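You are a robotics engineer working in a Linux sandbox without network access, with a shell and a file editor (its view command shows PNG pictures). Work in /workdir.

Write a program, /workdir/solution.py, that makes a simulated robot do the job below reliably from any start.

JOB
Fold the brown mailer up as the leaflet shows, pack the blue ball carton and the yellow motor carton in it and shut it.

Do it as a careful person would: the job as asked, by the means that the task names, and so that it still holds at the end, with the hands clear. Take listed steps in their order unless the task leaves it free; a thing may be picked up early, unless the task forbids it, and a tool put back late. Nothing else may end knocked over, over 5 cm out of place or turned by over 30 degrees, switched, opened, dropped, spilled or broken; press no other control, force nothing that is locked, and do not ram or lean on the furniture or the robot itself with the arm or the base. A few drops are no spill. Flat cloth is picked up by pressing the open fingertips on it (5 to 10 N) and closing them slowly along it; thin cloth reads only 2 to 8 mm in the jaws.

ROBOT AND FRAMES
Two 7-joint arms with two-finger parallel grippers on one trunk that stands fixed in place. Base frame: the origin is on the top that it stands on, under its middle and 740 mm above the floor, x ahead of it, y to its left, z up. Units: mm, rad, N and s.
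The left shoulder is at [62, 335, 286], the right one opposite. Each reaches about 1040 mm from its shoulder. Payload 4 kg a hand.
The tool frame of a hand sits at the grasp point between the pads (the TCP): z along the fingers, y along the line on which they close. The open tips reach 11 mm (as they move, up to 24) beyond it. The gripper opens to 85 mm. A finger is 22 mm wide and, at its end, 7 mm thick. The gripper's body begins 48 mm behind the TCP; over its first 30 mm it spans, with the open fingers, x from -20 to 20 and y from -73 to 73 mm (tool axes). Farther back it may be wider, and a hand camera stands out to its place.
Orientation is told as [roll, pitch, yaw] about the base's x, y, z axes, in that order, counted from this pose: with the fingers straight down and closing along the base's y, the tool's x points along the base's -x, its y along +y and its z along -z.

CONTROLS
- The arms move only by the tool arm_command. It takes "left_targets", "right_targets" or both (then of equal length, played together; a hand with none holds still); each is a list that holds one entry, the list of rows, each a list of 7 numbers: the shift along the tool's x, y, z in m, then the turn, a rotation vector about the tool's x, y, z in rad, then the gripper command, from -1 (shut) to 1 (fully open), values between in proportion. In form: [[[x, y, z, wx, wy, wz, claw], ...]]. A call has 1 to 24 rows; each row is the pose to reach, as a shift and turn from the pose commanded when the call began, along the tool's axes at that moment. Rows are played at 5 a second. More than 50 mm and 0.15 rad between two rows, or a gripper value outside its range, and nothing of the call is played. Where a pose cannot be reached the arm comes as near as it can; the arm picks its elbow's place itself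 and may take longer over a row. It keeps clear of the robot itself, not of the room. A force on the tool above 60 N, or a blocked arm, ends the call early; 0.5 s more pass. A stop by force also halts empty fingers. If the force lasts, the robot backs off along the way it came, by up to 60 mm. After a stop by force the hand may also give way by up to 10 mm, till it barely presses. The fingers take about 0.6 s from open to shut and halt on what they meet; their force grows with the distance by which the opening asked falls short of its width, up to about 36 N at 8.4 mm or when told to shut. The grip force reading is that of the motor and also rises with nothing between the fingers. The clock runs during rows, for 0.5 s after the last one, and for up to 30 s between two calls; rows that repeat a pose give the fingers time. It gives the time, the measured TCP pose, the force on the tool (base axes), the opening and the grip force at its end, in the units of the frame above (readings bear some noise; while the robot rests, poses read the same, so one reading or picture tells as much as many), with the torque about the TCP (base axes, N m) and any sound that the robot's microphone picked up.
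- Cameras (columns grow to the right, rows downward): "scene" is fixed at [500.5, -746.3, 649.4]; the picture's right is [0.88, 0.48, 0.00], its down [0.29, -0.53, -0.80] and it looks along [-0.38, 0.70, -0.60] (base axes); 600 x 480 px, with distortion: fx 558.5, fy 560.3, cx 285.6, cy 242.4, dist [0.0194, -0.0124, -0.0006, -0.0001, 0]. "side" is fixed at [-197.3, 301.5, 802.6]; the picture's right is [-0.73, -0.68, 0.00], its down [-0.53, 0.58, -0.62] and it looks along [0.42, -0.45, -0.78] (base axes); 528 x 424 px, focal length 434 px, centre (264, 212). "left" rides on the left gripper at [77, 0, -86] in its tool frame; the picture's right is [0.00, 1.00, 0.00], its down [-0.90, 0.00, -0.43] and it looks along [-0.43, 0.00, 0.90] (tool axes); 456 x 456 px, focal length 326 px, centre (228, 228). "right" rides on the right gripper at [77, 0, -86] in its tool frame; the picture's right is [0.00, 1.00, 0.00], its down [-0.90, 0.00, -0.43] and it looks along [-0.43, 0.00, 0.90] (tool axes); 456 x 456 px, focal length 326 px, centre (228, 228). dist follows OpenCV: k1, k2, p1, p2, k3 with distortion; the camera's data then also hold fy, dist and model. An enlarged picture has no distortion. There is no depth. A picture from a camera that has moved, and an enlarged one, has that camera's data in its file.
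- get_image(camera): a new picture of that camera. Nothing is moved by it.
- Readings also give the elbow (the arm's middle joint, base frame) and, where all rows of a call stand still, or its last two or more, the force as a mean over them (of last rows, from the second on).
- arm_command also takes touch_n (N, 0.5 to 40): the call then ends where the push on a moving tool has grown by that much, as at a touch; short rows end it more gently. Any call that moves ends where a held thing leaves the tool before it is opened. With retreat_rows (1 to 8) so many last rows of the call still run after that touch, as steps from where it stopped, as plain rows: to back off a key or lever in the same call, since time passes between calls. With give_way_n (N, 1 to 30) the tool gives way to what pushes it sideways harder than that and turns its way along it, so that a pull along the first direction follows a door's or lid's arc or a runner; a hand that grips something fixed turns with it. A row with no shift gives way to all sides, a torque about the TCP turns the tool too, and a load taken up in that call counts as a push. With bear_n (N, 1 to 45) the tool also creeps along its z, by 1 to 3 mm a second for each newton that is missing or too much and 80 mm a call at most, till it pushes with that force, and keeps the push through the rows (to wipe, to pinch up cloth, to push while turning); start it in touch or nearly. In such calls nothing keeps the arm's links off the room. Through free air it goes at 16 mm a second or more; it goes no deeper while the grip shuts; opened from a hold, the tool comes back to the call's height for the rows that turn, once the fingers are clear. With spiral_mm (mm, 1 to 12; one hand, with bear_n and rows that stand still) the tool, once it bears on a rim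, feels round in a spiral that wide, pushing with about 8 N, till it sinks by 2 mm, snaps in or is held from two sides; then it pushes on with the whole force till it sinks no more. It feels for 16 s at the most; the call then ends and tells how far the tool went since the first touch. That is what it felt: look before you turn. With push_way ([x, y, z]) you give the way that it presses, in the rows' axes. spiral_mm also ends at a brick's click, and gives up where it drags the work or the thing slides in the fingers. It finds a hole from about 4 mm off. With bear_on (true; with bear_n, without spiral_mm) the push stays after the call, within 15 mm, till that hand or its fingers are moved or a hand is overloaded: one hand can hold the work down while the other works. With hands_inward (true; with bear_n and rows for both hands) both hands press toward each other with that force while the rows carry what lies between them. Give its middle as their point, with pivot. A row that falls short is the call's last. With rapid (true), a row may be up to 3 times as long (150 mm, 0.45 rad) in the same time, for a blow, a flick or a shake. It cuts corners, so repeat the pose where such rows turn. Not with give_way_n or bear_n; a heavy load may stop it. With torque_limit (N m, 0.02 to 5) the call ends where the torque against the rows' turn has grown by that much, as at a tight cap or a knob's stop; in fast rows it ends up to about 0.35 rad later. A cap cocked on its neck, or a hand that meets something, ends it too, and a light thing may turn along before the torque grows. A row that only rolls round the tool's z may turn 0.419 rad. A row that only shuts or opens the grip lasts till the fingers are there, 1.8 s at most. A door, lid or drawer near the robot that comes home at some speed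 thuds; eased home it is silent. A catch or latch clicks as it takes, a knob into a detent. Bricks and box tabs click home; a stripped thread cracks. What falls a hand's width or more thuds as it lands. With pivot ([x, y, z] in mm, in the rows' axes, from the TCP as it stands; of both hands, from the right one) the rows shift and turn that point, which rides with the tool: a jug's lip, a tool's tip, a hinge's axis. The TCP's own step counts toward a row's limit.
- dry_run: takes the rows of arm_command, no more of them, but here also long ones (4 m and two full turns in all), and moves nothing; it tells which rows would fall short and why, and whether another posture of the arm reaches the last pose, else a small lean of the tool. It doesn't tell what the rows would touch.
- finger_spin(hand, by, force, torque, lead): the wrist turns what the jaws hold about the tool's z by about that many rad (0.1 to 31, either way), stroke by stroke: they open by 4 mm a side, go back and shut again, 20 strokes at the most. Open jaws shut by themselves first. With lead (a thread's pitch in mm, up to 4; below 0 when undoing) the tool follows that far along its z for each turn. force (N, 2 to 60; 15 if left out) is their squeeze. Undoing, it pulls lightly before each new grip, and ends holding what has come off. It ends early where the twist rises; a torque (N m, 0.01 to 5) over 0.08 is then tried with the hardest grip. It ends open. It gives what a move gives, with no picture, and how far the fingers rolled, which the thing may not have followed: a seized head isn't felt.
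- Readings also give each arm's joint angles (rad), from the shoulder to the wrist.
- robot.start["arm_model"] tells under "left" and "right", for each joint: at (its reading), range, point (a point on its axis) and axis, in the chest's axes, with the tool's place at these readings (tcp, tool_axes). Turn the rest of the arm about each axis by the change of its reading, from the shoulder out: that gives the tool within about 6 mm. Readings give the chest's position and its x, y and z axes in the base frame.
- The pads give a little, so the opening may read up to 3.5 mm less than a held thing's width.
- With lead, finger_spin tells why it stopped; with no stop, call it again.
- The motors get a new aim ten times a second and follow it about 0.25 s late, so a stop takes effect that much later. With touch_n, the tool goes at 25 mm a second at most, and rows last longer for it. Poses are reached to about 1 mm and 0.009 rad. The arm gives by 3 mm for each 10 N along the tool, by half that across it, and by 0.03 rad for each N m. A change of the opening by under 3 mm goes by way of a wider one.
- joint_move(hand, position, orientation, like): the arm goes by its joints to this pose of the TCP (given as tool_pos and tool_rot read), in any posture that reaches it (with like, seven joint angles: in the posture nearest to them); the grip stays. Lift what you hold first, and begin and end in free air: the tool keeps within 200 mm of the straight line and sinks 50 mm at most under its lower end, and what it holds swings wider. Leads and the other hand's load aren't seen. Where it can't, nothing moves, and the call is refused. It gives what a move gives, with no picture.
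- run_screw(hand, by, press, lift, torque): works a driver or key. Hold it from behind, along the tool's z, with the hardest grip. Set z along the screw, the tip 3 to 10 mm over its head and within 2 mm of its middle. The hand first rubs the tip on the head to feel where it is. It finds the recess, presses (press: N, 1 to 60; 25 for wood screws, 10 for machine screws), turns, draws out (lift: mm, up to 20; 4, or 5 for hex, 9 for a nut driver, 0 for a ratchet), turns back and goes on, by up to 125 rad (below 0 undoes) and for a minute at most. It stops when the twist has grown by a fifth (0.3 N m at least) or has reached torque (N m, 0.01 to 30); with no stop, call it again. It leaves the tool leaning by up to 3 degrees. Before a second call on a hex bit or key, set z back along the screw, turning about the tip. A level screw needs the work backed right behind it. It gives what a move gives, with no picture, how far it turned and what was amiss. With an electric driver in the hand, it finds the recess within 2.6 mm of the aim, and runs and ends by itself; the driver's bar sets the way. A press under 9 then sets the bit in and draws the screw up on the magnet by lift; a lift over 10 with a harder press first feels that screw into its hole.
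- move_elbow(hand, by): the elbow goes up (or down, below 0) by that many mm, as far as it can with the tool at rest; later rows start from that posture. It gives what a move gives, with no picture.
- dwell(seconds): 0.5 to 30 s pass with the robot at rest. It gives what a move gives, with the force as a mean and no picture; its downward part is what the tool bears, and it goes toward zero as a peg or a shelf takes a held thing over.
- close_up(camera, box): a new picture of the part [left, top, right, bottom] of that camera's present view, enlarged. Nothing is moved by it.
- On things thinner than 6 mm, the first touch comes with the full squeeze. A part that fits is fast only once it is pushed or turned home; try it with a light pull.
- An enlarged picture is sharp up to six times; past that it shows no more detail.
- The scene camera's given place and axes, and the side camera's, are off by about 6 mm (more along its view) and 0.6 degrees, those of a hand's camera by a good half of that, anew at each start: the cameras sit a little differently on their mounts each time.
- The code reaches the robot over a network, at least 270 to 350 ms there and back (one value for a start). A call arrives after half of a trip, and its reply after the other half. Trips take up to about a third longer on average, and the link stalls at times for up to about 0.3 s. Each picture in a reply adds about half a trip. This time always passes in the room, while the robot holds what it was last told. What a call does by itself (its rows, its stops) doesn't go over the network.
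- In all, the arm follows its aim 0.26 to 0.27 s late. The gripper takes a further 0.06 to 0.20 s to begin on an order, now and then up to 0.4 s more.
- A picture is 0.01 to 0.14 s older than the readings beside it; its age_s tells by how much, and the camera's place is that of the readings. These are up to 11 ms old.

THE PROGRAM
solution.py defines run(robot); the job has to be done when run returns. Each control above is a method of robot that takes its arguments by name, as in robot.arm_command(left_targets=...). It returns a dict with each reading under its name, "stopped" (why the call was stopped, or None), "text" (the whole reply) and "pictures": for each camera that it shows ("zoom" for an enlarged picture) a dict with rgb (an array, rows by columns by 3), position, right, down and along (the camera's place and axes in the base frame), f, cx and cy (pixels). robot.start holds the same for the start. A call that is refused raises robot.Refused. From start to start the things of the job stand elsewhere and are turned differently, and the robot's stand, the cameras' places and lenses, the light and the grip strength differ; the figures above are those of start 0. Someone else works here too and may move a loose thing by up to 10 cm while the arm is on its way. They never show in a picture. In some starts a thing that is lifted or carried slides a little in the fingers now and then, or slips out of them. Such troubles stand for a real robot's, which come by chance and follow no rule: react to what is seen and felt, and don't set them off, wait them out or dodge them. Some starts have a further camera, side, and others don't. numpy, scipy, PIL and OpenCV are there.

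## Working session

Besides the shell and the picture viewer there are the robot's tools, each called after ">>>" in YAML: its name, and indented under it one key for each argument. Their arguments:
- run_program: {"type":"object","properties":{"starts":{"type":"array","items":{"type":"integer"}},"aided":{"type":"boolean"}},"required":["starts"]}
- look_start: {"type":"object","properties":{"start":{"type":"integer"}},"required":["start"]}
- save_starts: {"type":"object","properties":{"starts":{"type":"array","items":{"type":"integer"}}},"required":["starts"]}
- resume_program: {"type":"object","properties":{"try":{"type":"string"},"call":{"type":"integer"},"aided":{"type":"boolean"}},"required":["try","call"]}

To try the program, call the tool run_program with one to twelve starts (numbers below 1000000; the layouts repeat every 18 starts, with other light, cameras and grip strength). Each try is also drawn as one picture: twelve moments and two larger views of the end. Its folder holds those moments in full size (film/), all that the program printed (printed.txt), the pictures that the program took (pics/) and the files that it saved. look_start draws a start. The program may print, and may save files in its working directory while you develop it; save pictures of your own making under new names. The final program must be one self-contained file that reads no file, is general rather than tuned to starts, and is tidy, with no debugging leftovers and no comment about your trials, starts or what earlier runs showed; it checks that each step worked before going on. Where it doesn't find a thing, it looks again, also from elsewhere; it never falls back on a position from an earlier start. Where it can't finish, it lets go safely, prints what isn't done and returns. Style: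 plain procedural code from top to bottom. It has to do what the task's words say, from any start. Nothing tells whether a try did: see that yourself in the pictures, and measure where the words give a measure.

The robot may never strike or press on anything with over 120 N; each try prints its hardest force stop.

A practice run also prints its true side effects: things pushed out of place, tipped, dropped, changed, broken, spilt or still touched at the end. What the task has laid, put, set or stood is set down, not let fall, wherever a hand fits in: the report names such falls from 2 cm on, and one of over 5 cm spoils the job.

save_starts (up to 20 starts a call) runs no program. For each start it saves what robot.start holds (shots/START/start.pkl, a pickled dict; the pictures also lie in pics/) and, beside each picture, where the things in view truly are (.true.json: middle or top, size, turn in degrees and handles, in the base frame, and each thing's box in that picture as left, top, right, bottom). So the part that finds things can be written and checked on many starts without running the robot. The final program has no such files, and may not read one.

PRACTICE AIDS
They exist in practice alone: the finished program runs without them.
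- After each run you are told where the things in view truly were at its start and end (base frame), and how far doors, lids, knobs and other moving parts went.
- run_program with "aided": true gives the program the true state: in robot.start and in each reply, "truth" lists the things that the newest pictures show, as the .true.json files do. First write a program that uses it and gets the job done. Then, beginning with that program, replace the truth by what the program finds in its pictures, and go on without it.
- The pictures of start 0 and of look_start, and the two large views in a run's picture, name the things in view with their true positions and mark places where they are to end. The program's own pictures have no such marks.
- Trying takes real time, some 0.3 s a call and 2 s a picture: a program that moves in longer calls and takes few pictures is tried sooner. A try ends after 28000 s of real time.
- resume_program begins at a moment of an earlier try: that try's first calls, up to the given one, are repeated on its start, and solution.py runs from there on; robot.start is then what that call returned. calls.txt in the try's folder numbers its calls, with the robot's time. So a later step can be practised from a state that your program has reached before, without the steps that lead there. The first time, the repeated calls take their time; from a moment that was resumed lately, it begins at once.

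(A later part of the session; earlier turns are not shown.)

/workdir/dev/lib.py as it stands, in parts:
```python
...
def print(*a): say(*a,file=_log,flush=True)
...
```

```bash
cd /workdir; cut -c1-330 runs/027_start8/log.txt; python3 -c "
import cv2,glob
fs=sorted(glob.glob('runs/027_start8/film/*')); print(fs[-4:])"
```

```text
#2 [] rt=4 t=356.3 right pos [ 339.6 -152.9  166.9] err [1.1 0.2 1.2] 0.002 F [0.1 0.3 0.2] w 30.1 q [1.302, 0.328, 0.941, 2.112, -0.351, 0.859, -2.773] stop 
#3 [fly] rt=8 t=359.4 right pos [ 399.8 -351.6  300.2] err [-0.2 -1.6  0.2] 0.002 F [-0.4  0.   0. ] w 30.1 q [0.513, 0.099, 0.644, 1.796, -0.059, 1.267, -1.422] stop 
#4 [] rt=13 t=363.4 left pos [278.  130.2  54.1] err [ -7.6 -13.5   1.9] 0.081 F [-0.4  0.5 -0.7] w 2.7 q [-0.157, 0.719, -0.942, 2.353, 0.939, 0.435, 0.497] stop stopped in row 16 (left hand): the arm was blocked (upper arm on somet
     ['the left upper arm leant on something, up to 44 N', 'hardest press of base, trunk or arm so far: 36 N', 'stops so far: 1']
#5 [] rt=15 t=365.0 left pos [276.6 129.5  53.7] err [-1.4 -0.7 -0.4] 0.005 F [ 0.7 -0.9 -1.5] w 40.0 q [-0.157, 0.719, -0.941, 2.356, 0.942, 0.428, 0.492] stop 
     ['the left upper arm leant on something, up to 31 N', 'hardest press of base, trunk or arm so far: 36 N', 'stops so far: 1']
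#6 [] rt=15 t=366.1 left pos [273.2 125.6  59.1] err [  -3.4   -3.9 -144.6] 0.017 F [ 0.5 -0.3 -0.8] w 40.0 q [-0.161, 0.714, -0.969, 2.354, 0.923, 0.442, 0.506] stop stopped in row 2 (left hand): the arm was blocked (upper arm on someth
     ['the left upper arm leant on something, up to 55 N', 'hardest press of base, trunk or arm so far: 50 N', 'stops so far: 2']
['runs/027_start8/film/08_354s.png', 'runs/027_start8/film/09_366s.png', 'runs/027_start8/film/10_366s.png', 'runs/027_start8/film/11_366s.png']
```

View /workdir/runs/027_start8/film.png

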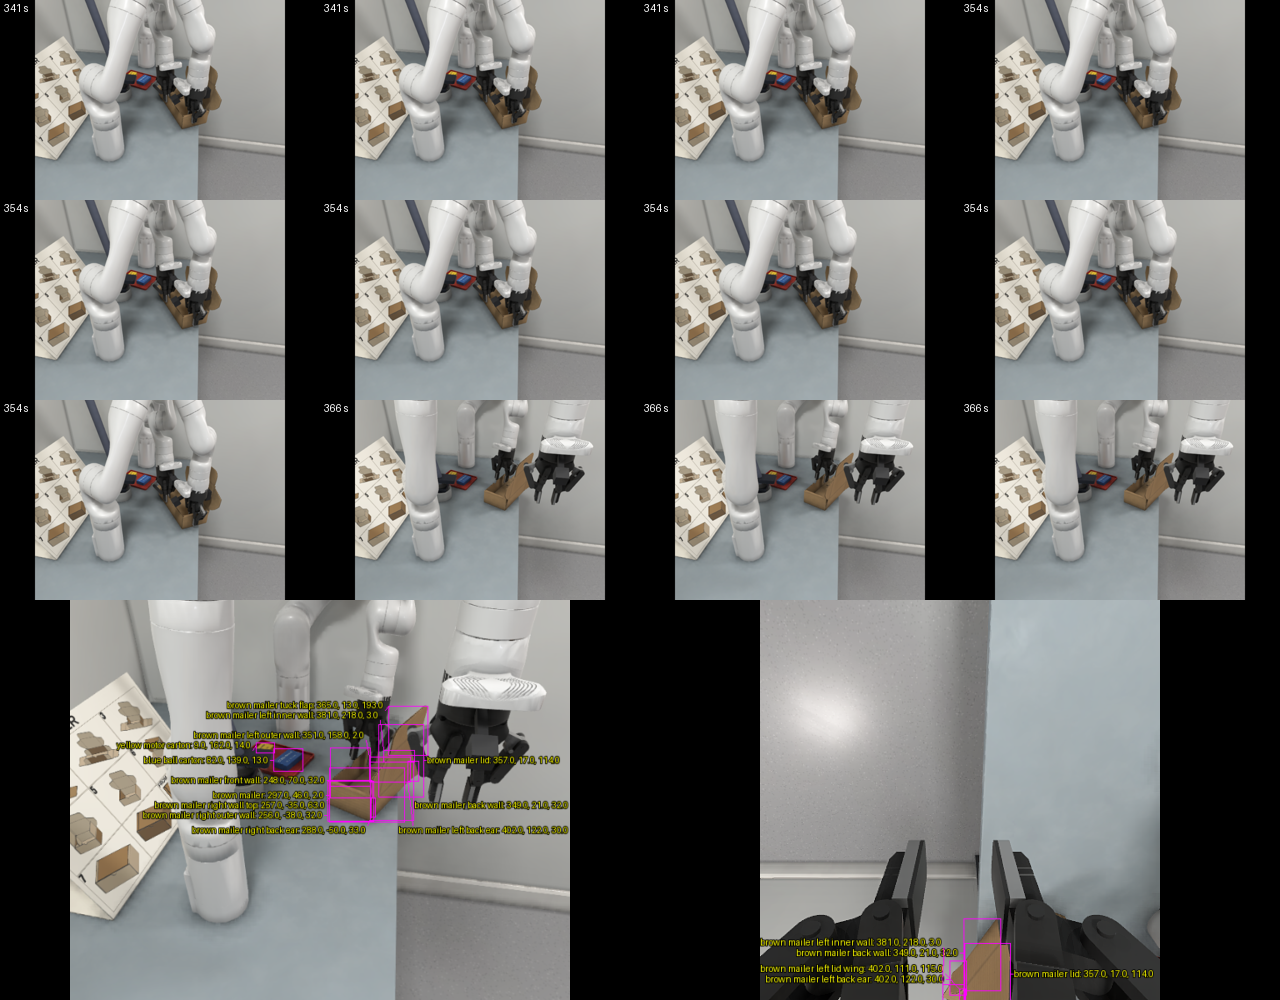

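```bash
cd /workdir; ls dev runs; wc -l dev/*.py
```

```text
dev:
e1.py
e2.py
e3.py
e4.py
e5.py
e6.py
e7.py
e8.py
e9.py
geo.py
lib.py
mk.sh
mont.py
steps.py
util.py

runs:
002_start15
003_start1
004_start1
005_start10
006_start10
007_start0
008_start1
009_start1
010_start1
011_start1
012_start1
013_start1
014_start15
015_start8
016_start8
017_start8
018_start8
019_start8
020_start8
021_start8
022_start8
023_start8
024_start8
025_start8
026_start8
027_start8
   21 dev/e1.py
   35 dev/e2.py
   18 dev/e3.py
   16 dev/e4.py
   17 dev/e5.py
   10 dev/e6.py
    7 dev/e7.py
    8 dev/e8.py
    8 dev/e9.py
   90 dev/geo.py
  143 dev/lib.py
    9 dev/mont.py
   71 dev/steps.py
   23 dev/util.py
  476 total
```

```bash
cd /workdir; cat dev/lib.py
```

```text
import numpy as np, cv2, json, time
np.set_printoptions(suppress=True,precision=2,linewidth=200)
from scipy.spatial.transform import Rotation as Rot
R0=np.diag([-1.,1.,-1.])
A=lambda *a: np.array(a,float)
D=np.radians
U,V,Z=np.eye(3)
cos=lambda d:np.cos(D(d)); sin=lambda d:np.sin(D(d))
HANDS=('left','right'); SIDE={'left':1,'right':-1}; OTHER={'left':'right','right':'left'}
def unit(v): return np.asarray(v,float)/np.linalg.norm(v)
def rot(axis,deg): return Rot.from_rotvec(unit(axis)*D(deg)).as_matrix()
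def frame(z,x):
    z=unit(z); x=unit(np.asarray(x,float)-z*np.dot(x,z)); return np.column_stack([x,np.cross(z,x),z])
def rpy(R): return Rot.from_matrix(R@R0.T).as_euler('xyz')
class S: pass
_log=open('log.txt','w'); say=print
def print(*a): say(*a,file=_log,flush=True)
S.cmd={}; S.grip={}; S.r=None; S.robot=None; S.T={}; S.n=0
def meas(h): return np.array(S.r[h+'_tool_pos']), Rot.from_euler('xyz',S.r[h+'_tool_rot']).as_matrix()@R0
def force(h): return np.array(S.r[h+'_contact_force'])
def note(r):
    S.n+=1
    if 'left_tool_pos' in r or 'right_tool_pos' in r: S.r={**(S.r or {}),**r}
    for t in r.get('truth') or []: S.T[t['name'].replace('brown mailer ','')]=t
    return r
def init(robot):
    S.robot=robot; S.t0=time.time(); note(robot.start); S.n=0; S.cams=dict(robot.start.get("pictures") or {})
    for h in HANDS:
        w=S.r[h+'_grip_width']; S.cmd[h]=meas(h); S.grip[h]=85. if w>83 else (0. if w<4 or S.r[h+'_grasp_force']>15 else w)
def claw(w): return float(np.clip(w/42.5-1,-1,1))
def dense(h,way,step,ang):
    p,R=S.cmd[h]; g=S.grip[h]; out=[]
    for w in way:
        q,Q=w[0],w[1]; k=w[2] if len(w)>2 and w[2] is not None else g
        rv=Rot.from_matrix(R.T@Q).as_rotvec()
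        n=max(1,int(np.ceil(max(np.linalg.norm(q-p)/step,np.linalg.norm(rv)/ang)-1e-6)))
        for i in range(1,n+1): out.append((p+(q-p)*i/n,R@Rot.from_rotvec(rv*i/n).as_matrix(),g+(k-g)*i/n))
        p,R,g=q,Q,k
    return out
def move(step=40,ang=.13,tag='',**kw):
    asked={h:kw.pop(h) for h in HANDS if h in kw}
    ways={h:dense(h,w,step,ang) for h,w in asked.items()}
    n=max(len(w) for w in ways.values())
    for w in ways.values(): w+= [w[-1]]*(n-len(w))
    for i in range(0,n,24):
        args={}
        for h,w in ways.items():
            p,R=S.cmd[h]
            args[h+'_targets']=[[[*map(float,R.T@(q-p)/1000),*map(float,Rot.from_matrix(R.T@Q).as_rotvec()),claw(g)] for q,Q,g in w[i:i+24]]]
        r=note(S.robot.arm_command(**args,**kw)); bad=False
        if 'left the tool' in (r['stopped'] or ''):
            rest={}
            for h,w in ways.items():
                S.cmd[h]=meas(h); k=i+int(np.argmin([np.linalg.norm(x[0]-S.cmd[h][0]) for x in w[i:i+24]])); rest[h]=w[min(k+1,len(w)-1):]
            print('left the tool',tag); return move(step,ang,tag,**rest,**kw)
        for h,w in ways.items():
            q,Q,g=w[i:i+24][-1]; S.cmd[h]=(q,Q); S.grip[h]=g
            m=meas(h); e=m[0]-q; er=np.linalg.norm(Rot.from_matrix(Q.T@m[1]).as_rotvec())
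            print(f'#{S.n} [{tag}] rt={time.time()-S.t0:.0f} t={r["time_s"]} {h} pos {m[0].round(1)} err {e.round(1)} {er:.3f} F {force(h)} w {S.r[h+"_grip_width"]} q {S.r[h+"_joint angles"]} stop {(r["stopped"] or "")[:70]}')
            off=np.linalg.norm(e)>20 or er>.15
            if r['stopped'] or 'bear_n' in kw or off: S.cmd[h]=m
            if off and 'touch_n' not in kw and 'bear_n' not in kw: bad=True; say('SHORT',S.n,tag,h,e.round(),round(er,2),S.r[h+"_joint angles"],r['stopped'])
        extra=[l for l in r['text'].split('\n') if not l.startswith(('left_','right_','time_s','chest','left joints','right joints','stopped in'))]
        if extra: print('    ',extra)
        for l in extra:
            if 'click' in l or 'thud' in l or 'sound' in l.lower(): say('  HEARD',S.n,l[:100])
        if bad: raise RuntimeError('fell short '+str(extra)[:300])
        if r['stopped']: break
    return r
def go(h,*way,**kw): return move(**{h:list(way)},**kw)
def grip(h,w): return go(h,(*S.cmd[h],w),tag='grip')
def pic(c):
    S.cams[c]=note(S.robot.get_image(camera=c))['pictures'][c]; return S.cams[c]
def mframe():
    t=S.T['brown mailer']; return A(*t['centre'][:2],0), rot(Z,t['yaw'])
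def Rz(a): c,s=np.cos(a),np.sin(a); return np.array([[c,-s,0],[s,c,0],[0,0,1]])
def Ry(a): c,s=np.cos(a),np.sin(a); return np.array([[c,0,s],[0,1,0],[-s,0,c]])
wrap=lambda a:(a+np.pi)%(2*np.pi)-np.pi
def posture(h,p,R,sw=0.):
    "joint angles, elbow and wrist; sw>0 swings the elbow outward"
    g=SIDE[h]; Sh=A(60,330*g,286); W=p-R[:,2]*309.5; d=np.linalg.norm(W-Sh); e=(W-Sh)/d
    top=unit(Z-e*e[2]); side=g*np.cross(top,e); a=np.clip((421**2-314.4**2+d*d)/(2*d),-420,420)
    E=Sh+e*a+(top*cos(sw)+side*sin(sw))*np.sqrt(421**2-a*a)
    u=unit(E-Sh); a1,q2=np.arctan2(u[1],u[0]),np.arccos(u[2]); F=Rz(a1)@Ry(q2)
    f=F.T@unit(W-E); a3,q4=np.arctan2(f[1],f[0]),np.arccos(f[2]); F=F@Rz(a3)@Ry(q4)
    t=F.T@R[:,2]; a5,q6=np.arctan2(t[1],t[0]),np.arccos(np.clip(t[2],-1,1))
    if abs(a5)>2: a5,q6=wrap(a5+np.pi),-q6
    F=F@Rz(a5)@Ry(q6)
    x=F.T@R[:,0]; a7=wrap(np.arctan2(x[1],x[0])+np.pi)
    return A(-g*a1,q2,g*a3,q4,g*a5,q6,g*a7),E,W
def jmove(h,p,R,sw=0.):
    q=np.clip(posture(h,p,R,sw)[0],-3.05,3.05)
    r=note(S.robot.joint_move(hand=h,position=list(map(float,p)),orientation=list(map(float,rpy(R))),like=list(map(float,q))))
    S.cmd[h]=meas(h); print(f'#{S.n} jmove t={r["time_s"]}',h,S.cmd[h][0],q,S.r[h+'_joint angles'],r['stopped'])
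def swing(h,a,b,w=None):
    "poses from a to b that keep the last joint off its stop"
    rv=Rot.from_matrix(a[1].T@b[1]).as_rotvec(); T=np.linspace(0,1,13)
    way=[(a[0]+(b[0]-a[0])*t,a[1]@Rot.from_rotvec(rv*t).as_matrix()) for t in T]
    q=np.unwrap([posture(h,*x)[0][6] for x in way]); q+=2*np.pi*np.round((S.r[h+'_joint angles'][6]-q[0])/(2*np.pi))
    extra=(wrap(q[-1])-q[-1])*SIDE[h]
    n=max(np.linalg.norm(b[0]-a[0])/45,(np.linalg.norm(rv)+abs(extra))/.14,1); T=np.linspace(0,1,int(np.ceil(n))+1)[1:]
    return [(a[0]+(b[0]-a[0])*t,a[1]@Rot.from_rotvec(rv*t).as_matrix()@Rz(extra*t),w) for t in T]
def fly(h,pose,z=200):
    p,R=S.cmd[h]; q,Q=pose[:2]; w=pose[2] if len(pose)>2 else None
    a=(A(p[0],p[1],max(z,p[2])),R); b=(A(q[0],q[1],max(z,q[2])),Q)
    go(h,a,*swing(h,a,b,w),pose,step=46,ang=.145,tag='fly'); S.cmd[h]=meas(h)
def zoom(c,P,half):
    if c not in S.cams: pic(c)
    p=S.cams[c]; d=P-p['position']; z=d@p['along']; u=p['f']*(d@p['right'])/z+p['cx']; v=p['f']*(d@p['down'])/z+p['cy']; k=half*p['f']/z
    H,W=p['rgb'].shape[:2]
    return note(S.robot.close_up(camera=c,box=[int(max(0,u-k)),int(max(0,v-k)),int(min(W,u+k)),int(min(H,v+k))]))
def ang(n): return S.T[n]['now']
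def tipz(w): return 11+np.sqrt(57.5**2-(37-(85-w)/2)**2)-44.2
def lean(deg,way,cam): return frame(-(cos(deg)*Z+sin(deg)*unit(way)),cam)
def tool(P,R,w=0,off=(0,0,0)):
    "tool pose in the base frame; P,R in the mailer frame; off from the middle of the tips"
    c,M=S.cM; return c+M@(np.asarray(P,float)-R@(A(0,0,tipz(w))+off)),M@R,w
def relocate(): S.cM=mframe()
def low(R,w=0):
    "lowest corner of the fingertips, as an offset from their middle"
    d=R.T@-Z; return A(11*np.clip(d[0]*50,-1,1),(w/2+3.3)*np.clip(d[1]*50,-1,1),-3)+3*unit(A(0,d[1],d[2]))
def hold(h,u,v,R,w=0,n=30,z=150):
    o=low(R,w); fly(h,tool(A(u,v,12),R,w,o),z)
    go(h,tool(A(u,v,0),R,w,o),touch_n=2,step=2,tag='card')
    go(h,*[S.cmd[h]]*3,bear_n=n,bear_on=True,push_way=list(S.cmd[h][1].T@-Z),tag='bear'); rep(h,'hold',o)
def up(h,d=80):
    p,R=meas(h); S.cmd[h]=(p,R); go(h,(p+Z*d,R),step=25); S.cmd[h]=meas(h)
def short(): return ' '.join(n.replace('left ','-').replace('right ','+').replace(' wall','').replace('front ear','fe').replace('back ear','be')+f'={t["now"]:.0f}' for n,t in S.T.items() if 'now' in t and abs(t['now'])>=2)
def rep(h,tag='',off=(0,0,0)):
    c,M=S.cM; p,R=meas(h); t=S.T['brown mailer']
    say(f'#{S.n}',tag,h[0],(M.T@(p+R@(A(0,0,tipz(S.grip[h]))+off)-c)).round().astype(int),(M.T@force(h)).round(1),short(),[int(x) for x in t['centre']],t['yaw'],t['tilt'] or '',(S.r['stopped'] or '')[:40])
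def snap(P=(0,20,60),half=250,cam='scene'):
    c,M=S.cM; zoom(cam,c+M@A(*P),half)
def polar(H,out,th,r): return H+r*(cos(th)*out+sin(th)*Z)+1.5*(sin(th)*out-cos(th)*Z)
def margin(h,p,R):
    "how far (mm-like) the arm stays from its limits, with the best elbow"
    best=-1e9,0
    for sw in (0,-20,20,-40,40):
        q,E,W=posture(h,p,R,sw); d=np.linalg.norm(W-A(60,330*SIDE[h],286))
        P=np.linspace(E,W,6); P=np.vstack([P,np.linspace(W,p,4)])
        m=min(d-240,725-d,(2.02-abs(q[5]))*200,(2.15-q[1])*200,np.hypot(P[:,0],P[:,1]).min()-95)-abs(sw)*.3
        if m>best[0]: best=m,sw
    return best
```

```bash
cd /workdir; cat dev/steps.py; echo ------; cat dev/e5.py; echo ------; cat dev/e9.py
```

```text
def front_wall(hw,hh):
    relocate(); H=A(-30*SIDE[hh],-54,1.5)
    RR=lean(0,-V,-V); e=A(-11,0,0)
    p=tool(A(H[0],-124,250),RR,0,e); grip(hw,0); jmove(hw,*p[:2])
    RL=lean(25,V,V); grip(hh,80); jmove(hh,*tool(A(0,30,250),RL,80)[:2],sw=10)
    hold(hh,0,30,RL,80,35)
    go(hw,tool(A(H[0],-124,8),RR,0,e)); go(hw,tool(A(H[0],-119,-.5),RR,0,e),step=3)
    arc=lambda th,dl: tool(A(H[0],-54-(60.5-dl)*cos(th),(60.5-dl)*sin(th)-.5),RR,0,e)
    go(hw,*[arc(*a) for a in((0,8),(5,8),(12,8),(22,8),(30,7),(45,6),(60,5),(70,4))],step=2,tag='lift'); rep(hw,'lifted',e)
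    RT=lean(35,-V,-V); pol=lambda th,r=50: tool(polar(H,-V,th,r),RT,0,e)
    go(hw,arc(70,-12),arc(15,-25),pol(12,80),pol(18),step=10)
    go(hw,*[pol(t) for t in np.arange(18,147,4)],pol(146),pol(146),step=6); rep(hw,'over',e)
    go(hw,*[pol(t) for t in np.arange(140,70,-10)],pol(60,80),step=12); rep(hw,'rest',e)
    up(hw,150); up(hh,150)
def pinch(h,u,R,z=25,zf=150):
    fly(h,tool(A(u,-54,85),R,45),zf)
    p,Q,_=tool(A(u,-54,z),R,0)
    go(h,(p,Q,45),step=15); go(h,(p,Q,20),(p,Q,0),(p,Q,0),(p,Q,0)); rep(h,f'pinch {S.r[h+"_grip_width"]}')
    c,M=S.cM; S.held=(M.T@(p-c),M.T@Q)
def carried(c,yaw,tilt=0,z=0,roll=0):
    M=rot(Z,yaw); T=rot(V,-roll)@rot(U,tilt); o=A(-93*np.sign(roll),-54,0); p,R=S.held
    return A(c[0],c[1],z)+M@(o+T@(p-o)),M@T@R
def took(h):
    relocate(); c,M=S.cM; p,Q=S.cmd[h]; S.held=(M.T@(p-c),M.T@Q); S.grip[h]=0
def ear_pose(s,f,ph,r=33,z=28):
    al=-5+min(ph,150)*(.28 if f>0 else .16); way=s*cos(al)*U-f*sin(al)*V; R=lean(38,way,way)
    d=s*cos(ph)*U-f*sin(ph)*V; n=s*sin(ph)*U+f*cos(ph)*V
    return tool(A(90.2*s,54*f,z)+r*d+n*(1.5+6.3*abs(n@R[:,1])),R,0,A(-11,0,0))
def shifted(pose,d): return (pose[0]+S.cM[1]@np.asarray(d,float),*pose[1:])
def ears(h,s,top=(165,150)):
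    for f,t in zip((1,-1),top):
        a=shifted(ear_pose(s,f,0),(0,22*f,0)); b=shifted(a,(60*s,0,0))
        if f>0: fly(h,b,120)
        else: go(h,b,step=30)
        go(h,a,step=20); go(h,*[ear_pose(s,f,p) for p in np.linspace(0,t,13)],*[ear_pose(s,f,t)]*8,step=8); rep(h,'over',A(-11,0,0))
        go(h,*[ear_pose(s,f,p) for p in np.linspace(t,80,4)],tool(A(170*s,20*f,28),lean(38,s*U,s*U),0,A(-11,0,0)),step=20); rep(h,'rest',A(-11,0,0))
def side_wall(hw,hh,s,c,Y,v=-8):
    out=s*U; H=A(93*s,v,1.5); k=np.sign(np.cross(-Z,-V)@out)
    Rl=lambda d: lean(d,out,-V)
    lead=lambda P,w=0,d=38: tool(P,Rl(d),w,A(0,-k*(w/2+6.3),0))
    trail=lambda u,z,w,d: tool(A(u*s,v,z),Rl(d),w,A(0,k*w/2,0))
    fly(hw,lead(A(260*s,v,25)),100)
    go(hh,carried(c,Y,0,1,12*s),step=10,ang=.08); rep(hh,'roll')
    go(hw,lead(A(203*s,v,12)),step=15)
    go(hh,carried(c,Y,0,0),step=10,ang=.08); rep(hh,'down')
    go(hw,*[lead(polar(H,out,*a)) for a in((25,106),(50,104),(70,100))],step=12); rep(hw,'up')
    go(hw,lead(polar(H,out,70,100),28),lead(polar(H,out,70,100),55),lead(polar(H,out,85,98),55),step=10); rep(hw,'open')
    go(hw,trail(115,52,55,38),step=8); rep(hw,'a')
    go(hw,trail(97,42,55,38),step=6); rep(hw,'b')
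    go(hw,trail(96,36,48,20),step=5,ang=.07); rep(hw,'c')
    go(hw,trail(95,32,38,0),step=5,ang=.07); rep(hw,'d')
    go(hw,trail(95,28,28,0),trail(95,24,20,0),step=3); rep(hw,f'e {S.r[hw+"_grip_width"]}')
    p,R,_=trail(94.5,22,9,0); go(hw,(p,R,12),(p,R,6),(p,R,0),(p,R,0),step=2); rep(hw,f'f {S.r[hw+"_grip_width"]}')
    go(hw,*[(p+Z*2,R,7)]*3,(p-Z*8,R,7),step=2); rep(hw,'drag')
    go(hw,(p,R,7),(p,R,40),step=4); rep(hw,'open'); up(hw,100); rep(hw,'free')
def nudge_back(h,u=30,top=95):
    e=A(-11,0,0); RB=lean(38,V,V); H=A(u,54,1.5); pol=lambda t,r=50: tool(polar(H,V,t,r),RB,0,e)
    a=tool(A(u,100,50),RB,0,e); fly(h,a,60)
    go(h,pol(70),pol(top),step=6); rep(h,'nudge',e); go(h,pol(80),step=2); go(h,a,step=20); rep(h,'nudged',e)

def pinch_side(h,s,v=-12,d=12,z=25,zf=150,cam=-1):
    R=lean(0,s*U,cam*V) if not d else lean(d,-V,cam*V)
    fly(h,tool(A(89.8*s,v-65*np.tan(D(d)),z+65),R,40),zf)
    p,Q,_=tool(A(89.8*s,v,z),R,9)
    go(h,(p,Q,40),step=15); go(h,(p,Q,20),(p,Q,0),(p,Q,0),(p,Q,0)); rep(h,f'pinch {S.r[h+"_grip_width"]}')
    c,M=S.cM; S.held=(M.T@(p-c),M.T@Q)
def carry(h,c,Y):
    c0,M=S.cM; y0=np.degrees(np.arctan2(M[1,0],M[0,0])); Y=y0+(Y-y0+180)%360-180
    go(h,*[carried(c0+(c-c0)*t,y0+(Y-y0)*t,0,1) for t in np.linspace(0,1,8)],carried(c,Y),step=25); S.cM=(c,rot(Z,Y)); rep(h,'moved')
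def letgo(h,w=40,d=100):
    go(h,(*S.cmd[h],w)); up(h,d)
------
def run(robot):
    init(robot); pic('scene'); c1=A(255,-200,0); Y=-105; S.grip['left']=0
    S.cM=(A(0,0,0),np.eye(3)); S.held=tool(A(26,-54,23),lean(8,V,-U))[:2]
    S.cM=(c1,rot(Z,Y))
    go('left',carried(c1,Y,14,2),carried(c1,Y,14,2,25),step=10); rep('left','roll'); pic('scene')
    e=A(-11,0,0); RB=lean(38,V,V); H=A(0,54,1.5)
    fly('right',tool(A(35,305,30),RB,0,e),100)
    go('right',tool(A(35,254,16),RB,0,e),step=15); snap((0,100,50),300)
    go('left',carried(c1,Y,14,0),step=10,ang=.08); rep('left','down')
    go('left',(*S.cmd['left'],40)); up('left',100); rep('left','free'); snap((0,100,50),300)
    relocate()
    hold('left',-150,-10,lean(30,-U,V),0,25,z=120)
    for u,way in ((20,((15,198),(30,195),(45,192))),(0,((60,188),(80,175))),(-20,((95,150),(98,120))),(-20,((98,80),(100,50))),(-20,((115,50),(130,50))),(-20,((140,50),(146,50)))):
        go('right',*[tool(polar(H+U*u,V,*a),RB,0,e) for a in way],step=12); rep('right',f'{way[-1]}',e)
        if way[-1][0] in (45,146): snap((0,50,80),280)
    note(robot.dwell(seconds=6))
    go('right',*[tool(polar(H,V,t,50),RB,0,e) for t in range(140,70,-10)],tool(A(0,150,50),RB,0,e),step=15); rep('right','rest',e); snap()
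------
def run(robot):
    init(robot); pic('scene'); took('left'); up('right',120)
    fly('right',(A(400,-350,300),lean(0,U,-V)),250)
    c=A(300,60,0); Y=-120; carry('left',c,Y); letgo('left',40,150); relocate()
    fly('left',(A(480,300,250),lean(20,U,U),0),200)
    pinch_side('right',1,v=0,d=10,zf=200)
    ears('left',-1); snap()
    side_wall('left','right',-1,S.cM[0],S.T['brown mailer']['yaw']); letgo('right',40,150); rep('right','end'); snap()
```

```bash
cd /workdir; cat dev/geo.py; cat dev/util.py; cat dev/mk.sh; ls shots/0 shots/0/pics; cat runs/027_start8/printed.txt | head -30; cat runs/026_start8/calls.txt | tail -5
```

```text
import numpy as np, cv2
from scipy.spatial.transform import Rotation as Rot
from scipy.spatial import cKDTree
np.set_printoptions(suppress=True,precision=2,linewidth=200)
A=lambda *a: np.array(a,float)
D=np.radians
U,V,Z=np.eye(3)
def unit(v): return np.asarray(v,float)/np.linalg.norm(v)
def rot(axis,deg): return Rot.from_rotvec(unit(axis)*D(deg)).as_matrix()
def frame(z,x):
    z=unit(z); x=unit(np.asarray(x,float)-z*np.dot(x,z)); return np.column_stack([x,np.cross(z,x),z])
def rect(a,b,c,d): return [(a,c),(b,c),(b,d),(a,d)]
PAN={'base':(None,None,None,rect(-93,93,-54,54)),
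 'front':('base',(0,-54),(-1,0),rect(-90.2,90.2,-114.5,-54)),
 'back':('base',(0,54),(1,0),rect(-90.2,90.2,54,115)),
 'lid':('back',(0,115),(1,0),rect(-82.5,82.5,115,219.3)),
 'flap':('lid',(0,219.3),(1,0),[(-77.7,219.3),(77.7,219.3),(77.7,252),(71,268),(56,274.3),(-56,274.3),(-71,268),(-77.7,252)])}
for s,n in((1,'+'),(-1,'-')):
    m=lambda P:[(s*u,v) for u,v in P]
    ear=[(90.2,57),(136.5,57),(139.7,60),(139.7,97),(114.5,111),(90.2,112.5)]
    PAN['fear'+n]=('front',(s*90.2,0),(0,-s),[(s*u,-v) for u,v in ear])
    PAN['bear'+n]=('back',(s*90.2,0),(0,-s),m(ear))
    PAN['outer'+n]=('base',(s*93,0),(0,-s),m(rect(93,154.3,-55.3,55.3)))
    PAN['top'+n]=('outer'+n,(s*154.3,0),(0,-s),m(rect(154.3,160.7,-51,51)))
    PAN['inner'+n]=('top'+n,(s*160.7,0),(0,-s),m([(160.7,-51),(219.5,-48),(219.5,48),(160.7,51)]))
    PAN['wing'+n]=('lid',(s*82.5,0),(0,-s),m([(82.5,117.5),(97,122),(110,130),(123,145),(134,162),(134,194.5),(82.5,212)]))
def frames(ang):
    F={}
    for n,(par,p,a,_) in PAN.items():
        if par is None: F[n]=(np.eye(3),np.zeros(3)); continue
        R,t=F[par]; Q=rot(A(*a,0),ang.get(n,0)); p=A(*p,1.5); F[n]=(R@Q,t+R@(p-Q@p))
    return F
def panel_dist(P,n,F):
    R,t=F[n]; q=(P-t)@R; poly=np.array(PAN[n][3],float); c=poly.mean(0); d=np.full(len(q),-1e9)
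    for a,b in zip(poly,np.roll(poly,-1,0)):
        e=unit(b-a); nn=A(e[1],-e[0]); nn*=np.sign(nn@(a-c)); d=np.maximum(d,(q[:,:2]-a)@nn)
    h=abs(q[:,2]-1.5)-1.5
    return np.hypot(np.maximum(d,0),np.maximum(h,0))+np.minimum(np.maximum(d,h),0)
def tipz(w): return 11+np.sqrt(57.5**2-(37-(85-w)/2)**2)-44.2
def boxpts(lo,hi,sp=3.):
    ax=[np.linspace(a,b,max(2,int(abs(b-a)/sp)+1)) for a,b in zip(lo,hi)]
    G=np.stack(np.meshgrid(*ax,indexing='ij'),-1); m=np.zeros(G.shape[:3],bool); m[[0,-1]]=m[:,[0,-1]]=m[:,:,[0,-1]]=True
    return G[m]
def link(a,b,r,hx):
    a,b=A(*a),A(*b); e=unit(b-a); P=boxpts((-hx,-r,-r*.7),(hx,r,np.linalg.norm(b-a)+r*.7))
    return np.c_[P[:,0],a+P[:,2:3]*e+P[:,1:2]*A(e[1],-e[0])]
def cyl(r,z0,z1,sp=6):
    a,z=np.meshgrid(np.arange(0,6.283,sp/r),np.arange(z0,z1+.1,sp)); return np.c_[r*np.cos(a.ravel()),r*np.sin(a.ravel()),z.ravel()]
_H={}
def hand(w):
    w=round(w)
    if w in _H: return _H[w]
    t=tipz(w); y=w/2; k=w/85
    pad=boxpts((-11,y,t-37.5),(11,y+6.3,t),2)
    back=boxpts((-7.5,y+6.3,t-45),(7.5,y+13,t-6),2.5)
    kn=np.vstack([link((y+7,t-44.5),(y+25,t-51),6,14),link((y+25,t-51),(57+5*k,-70-17*k),6,14),link((y+7,t-44.5),(13,-77),6,19.5),link((57+5*k,-70-17*k),(30,-84),6,8)])
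    mir=lambda P:np.vstack([P,P*A(1,-1,1)])
    body=np.vstack([boxpts((-16,-40,-100),(16,40,-72),5),boxpts((-16,-20,-72),(16,20,-63),5),cyl(38,-145,-100),cyl(45,-330,-145),boxpts((38,-50,-178),(72,50,-146),6),boxpts((-60,-17,-118),(-36,17,-76),5),boxpts((62,-15,-115),(96,15,-80),5),boxpts((36,-6,-122),(70,6,-104),5)])
    _H[w]={'pad':mir(pad),'finger':mir(back),'knuckle':mir(kn),'body':body}; return _H[w]
def world(p,R,w): return {k:p+P@R.T for k,P in hand(w).items()}
def clear(p,R,w,ang,lim=12):
    F=frames(ang); out={}
    for k,P in world(p,R,w).items():
        for n in PAN:
            d=panel_dist(P,n,F).min()
            if d<lim: out[f'{k}/{n}']=round(float(d),1)
        if P[:,2].min()<lim: out[f'{k}/table']=round(float(P[:,2].min()),1)
    return out
def handhand(a,b):
    P=np.vstack(list(world(*a).values())); Q=np.vstack(list(world(*b).values()))
    return round(float(cKDTree(P).query(Q[::2],distance_upper_bound=150)[0].min()),1)
def draw(hands,ang,views=((0,0),(90,0),(0,90),(35,30)),size=420,k=1.0,c=(0,20,80)):
    F=frames(ang); ims=[]
    for az,el in views:
        M=rot(U,el)@rot(Z,-az); pr=lambda P:((P-c)@M.T); px=lambda q:np.c_[size/2+k*q[:,0],size/2-k*q[:,2]]
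        im=np.full((size,size,3),255,np.uint8)
        for h,col in zip(hands,((200,120,120),(120,120,220))):
            q=px(pr(np.vstack(list(world(*h).values())))).astype(int); q=q[(q>=0).all(1)&(q<size).all(1)]; im[q[:,1],q[:,0]]=col
        for n in PAN:
            R,t=F[n]; P=np.c_[np.array(PAN[n][3]),np.full(len(PAN[n][3]),1.5)]@R.T+t
            cv2.polylines(im,[px(pr(P)).astype(np.int32)],True,(0,90,160),1,cv2.LINE_AA)
        cv2.rectangle(im,(0,0),(size-1,size-1),(0,0,0)); ims.append(im)
    return np.hstack(ims)
def wristinfo(h,p,R,c,yaw):
    M=rot(Z,yaw); W=A(*c,0)+M@(p-R[:,2]*309.5); S=A(60,330 if h=='left' else -330,286); d=np.linalg.norm(W-S)
    e=(W-S)/d; up=unit(Z-e*e[2]); a=(421**2-314.4**2+d*d)/(2*d); E=S+e*a+up*np.sqrt(max(0,421**2-a*a))
    return f'W{W.round()} d={d:.0f} j6={np.degrees(np.arccos(unit(W-E)@M@R[:,2])):.0f}'
cos=lambda d:np.cos(D(d)); sin=lambda d:np.sin(D(d))
def lean(deg,way,cam): return frame(-(cos(deg)*Z+sin(deg)*unit(way)),cam)
def tool(P,R,w=0,off=(0,0,0)): return np.asarray(P,float)-R@(A(0,0,tipz(w))+off),R,w
import pickle, json, glob, numpy as np, cv2
def project(p, P):
    d=np.asarray(P,float)-p['position']
    z=d@np.asarray(p['along']); x=d@np.asarray(p['right'])/z; y=d@np.asarray(p['down'])/z
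    if 'dist' in p:
        k1,k2,p1,p2,k3=p['dist']; r2=np.minimum(x*x+y*y,1.5); g=1+k1*r2+k2*r2*r2+k3*r2**3
        x,y=x*g+2*p1*x*y+p2*(r2+2*x*x), y*g+p1*(r2+2*y*y)+2*p2*x*y
    u=p['f']*x+p['cx']; v=p.get('fy',p['f'])*y+p['cy']
    u=np.where(z>1,u,-1e4)
    return u,v
def ortho(p,x0,x1,y0,y1,res,z=0):
    X,Y=np.meshgrid(np.arange(x1,x0,-res),np.arange(y1,y0,-res),indexing='ij')
    u,v=project(p,np.dstack([X,Y,np.full(X.shape,z)]))
    return cv2.remap(p['rgb'],u.astype('f4')-.5,v.astype('f4')-.5,cv2.INTER_LINEAR)
def load(s): return pickle.load(open(f'/workdir/shots/{s}/start.pkl','rb'))
def truth(s):
    T={}
    for f in glob.glob(f'/workdir/shots/{s}/pics/*.true.json'):
        for t in json.load(open(f))['things']: T[t['name']]=t
    return T
def loadpic(f):
    p=json.load(open(f[:-4]+'.json')); p={k:(np.array(v) if isinstance(v,list) else v) for k,v in p.items()}
    p['rgb']=cv2.imread(f)[:,:,::-1].copy(); return p
#!/bin/sh
cat /workdir/dev/lib.py /workdir/dev/steps.py "$1" > /workdir/solution.py
shots/0:
pics
start.pkl

shots/0/pics:
000_left.json
000_left.png
000_left.true.json
000_right.json
000_right.png
000_right.true.json
000_scene.json
000_scene.png
000_scene.true.json
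000_side.json
000_side.png
000_side.true.json
#4 moved l [-45 -54  31] [-0.2 -0.6 -0.7] +inner=102 +outer=90 +wall top=78 +fe=90 front=90 back=83 [299, 48, 4] -115.0 1 stopped in row 16 (left hand): the arm w
SHORT 6  left [  -3.   -4. -145.] 0.02 [-0.161, 0.714, -0.969, 2.354, 0.923, 0.442, 0.506] stopped in row 2 (left hand): the arm was blocked (upper arm on something outside); the commanded pose is now the measured one
Traceback (most recent call last):
  File "solution.py", line 218, in run
    c=A(300,60,0); Y=-120; carry('left',c,Y); letgo('left',40,150); relocate()
                                              ~~~~~^^^^^^^^^^^^^^^
  File "solution.py", line 214, in letgo
    go(h,(*S.cmd[h],w)); up(h,d)
                         ~~^^^^^
  File "solution.py", line 127, in up
    p,R=meas(h); S.cmd[h]=(p,R); go(h,(p+Z*d,R),step=25); S.cmd[h]=meas(h)
                                 ~~^^^^^^^^^^^^^^^^^^^^^
  File "solution.py", line 70, in go
    def go(h,*way,**kw): return move(**{h:list(way)},**kw)
                                ~~~~^^^^^^^^^^^^^^^^^^^^^^
  File "solution.py", line 67, in move
    if bad: raise RuntimeError('fell short '+str(extra)[:300])
            ^^^^^^^^^^^^^^^^^^^^^^^^^^^^^^^^^^^^^^^^^^^^^^^^^^
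RuntimeError: fell short ['the left upper arm leant on something, up to 55 N', 'hardest press of base, trunk or arm so far: 50 N', 'stops so far: 2']
111 346.9 s arm_command
112 348.3 s arm_command
113 349.8 s arm_command
114 351.4 s arm_command
115 353.7 s arm_command
```

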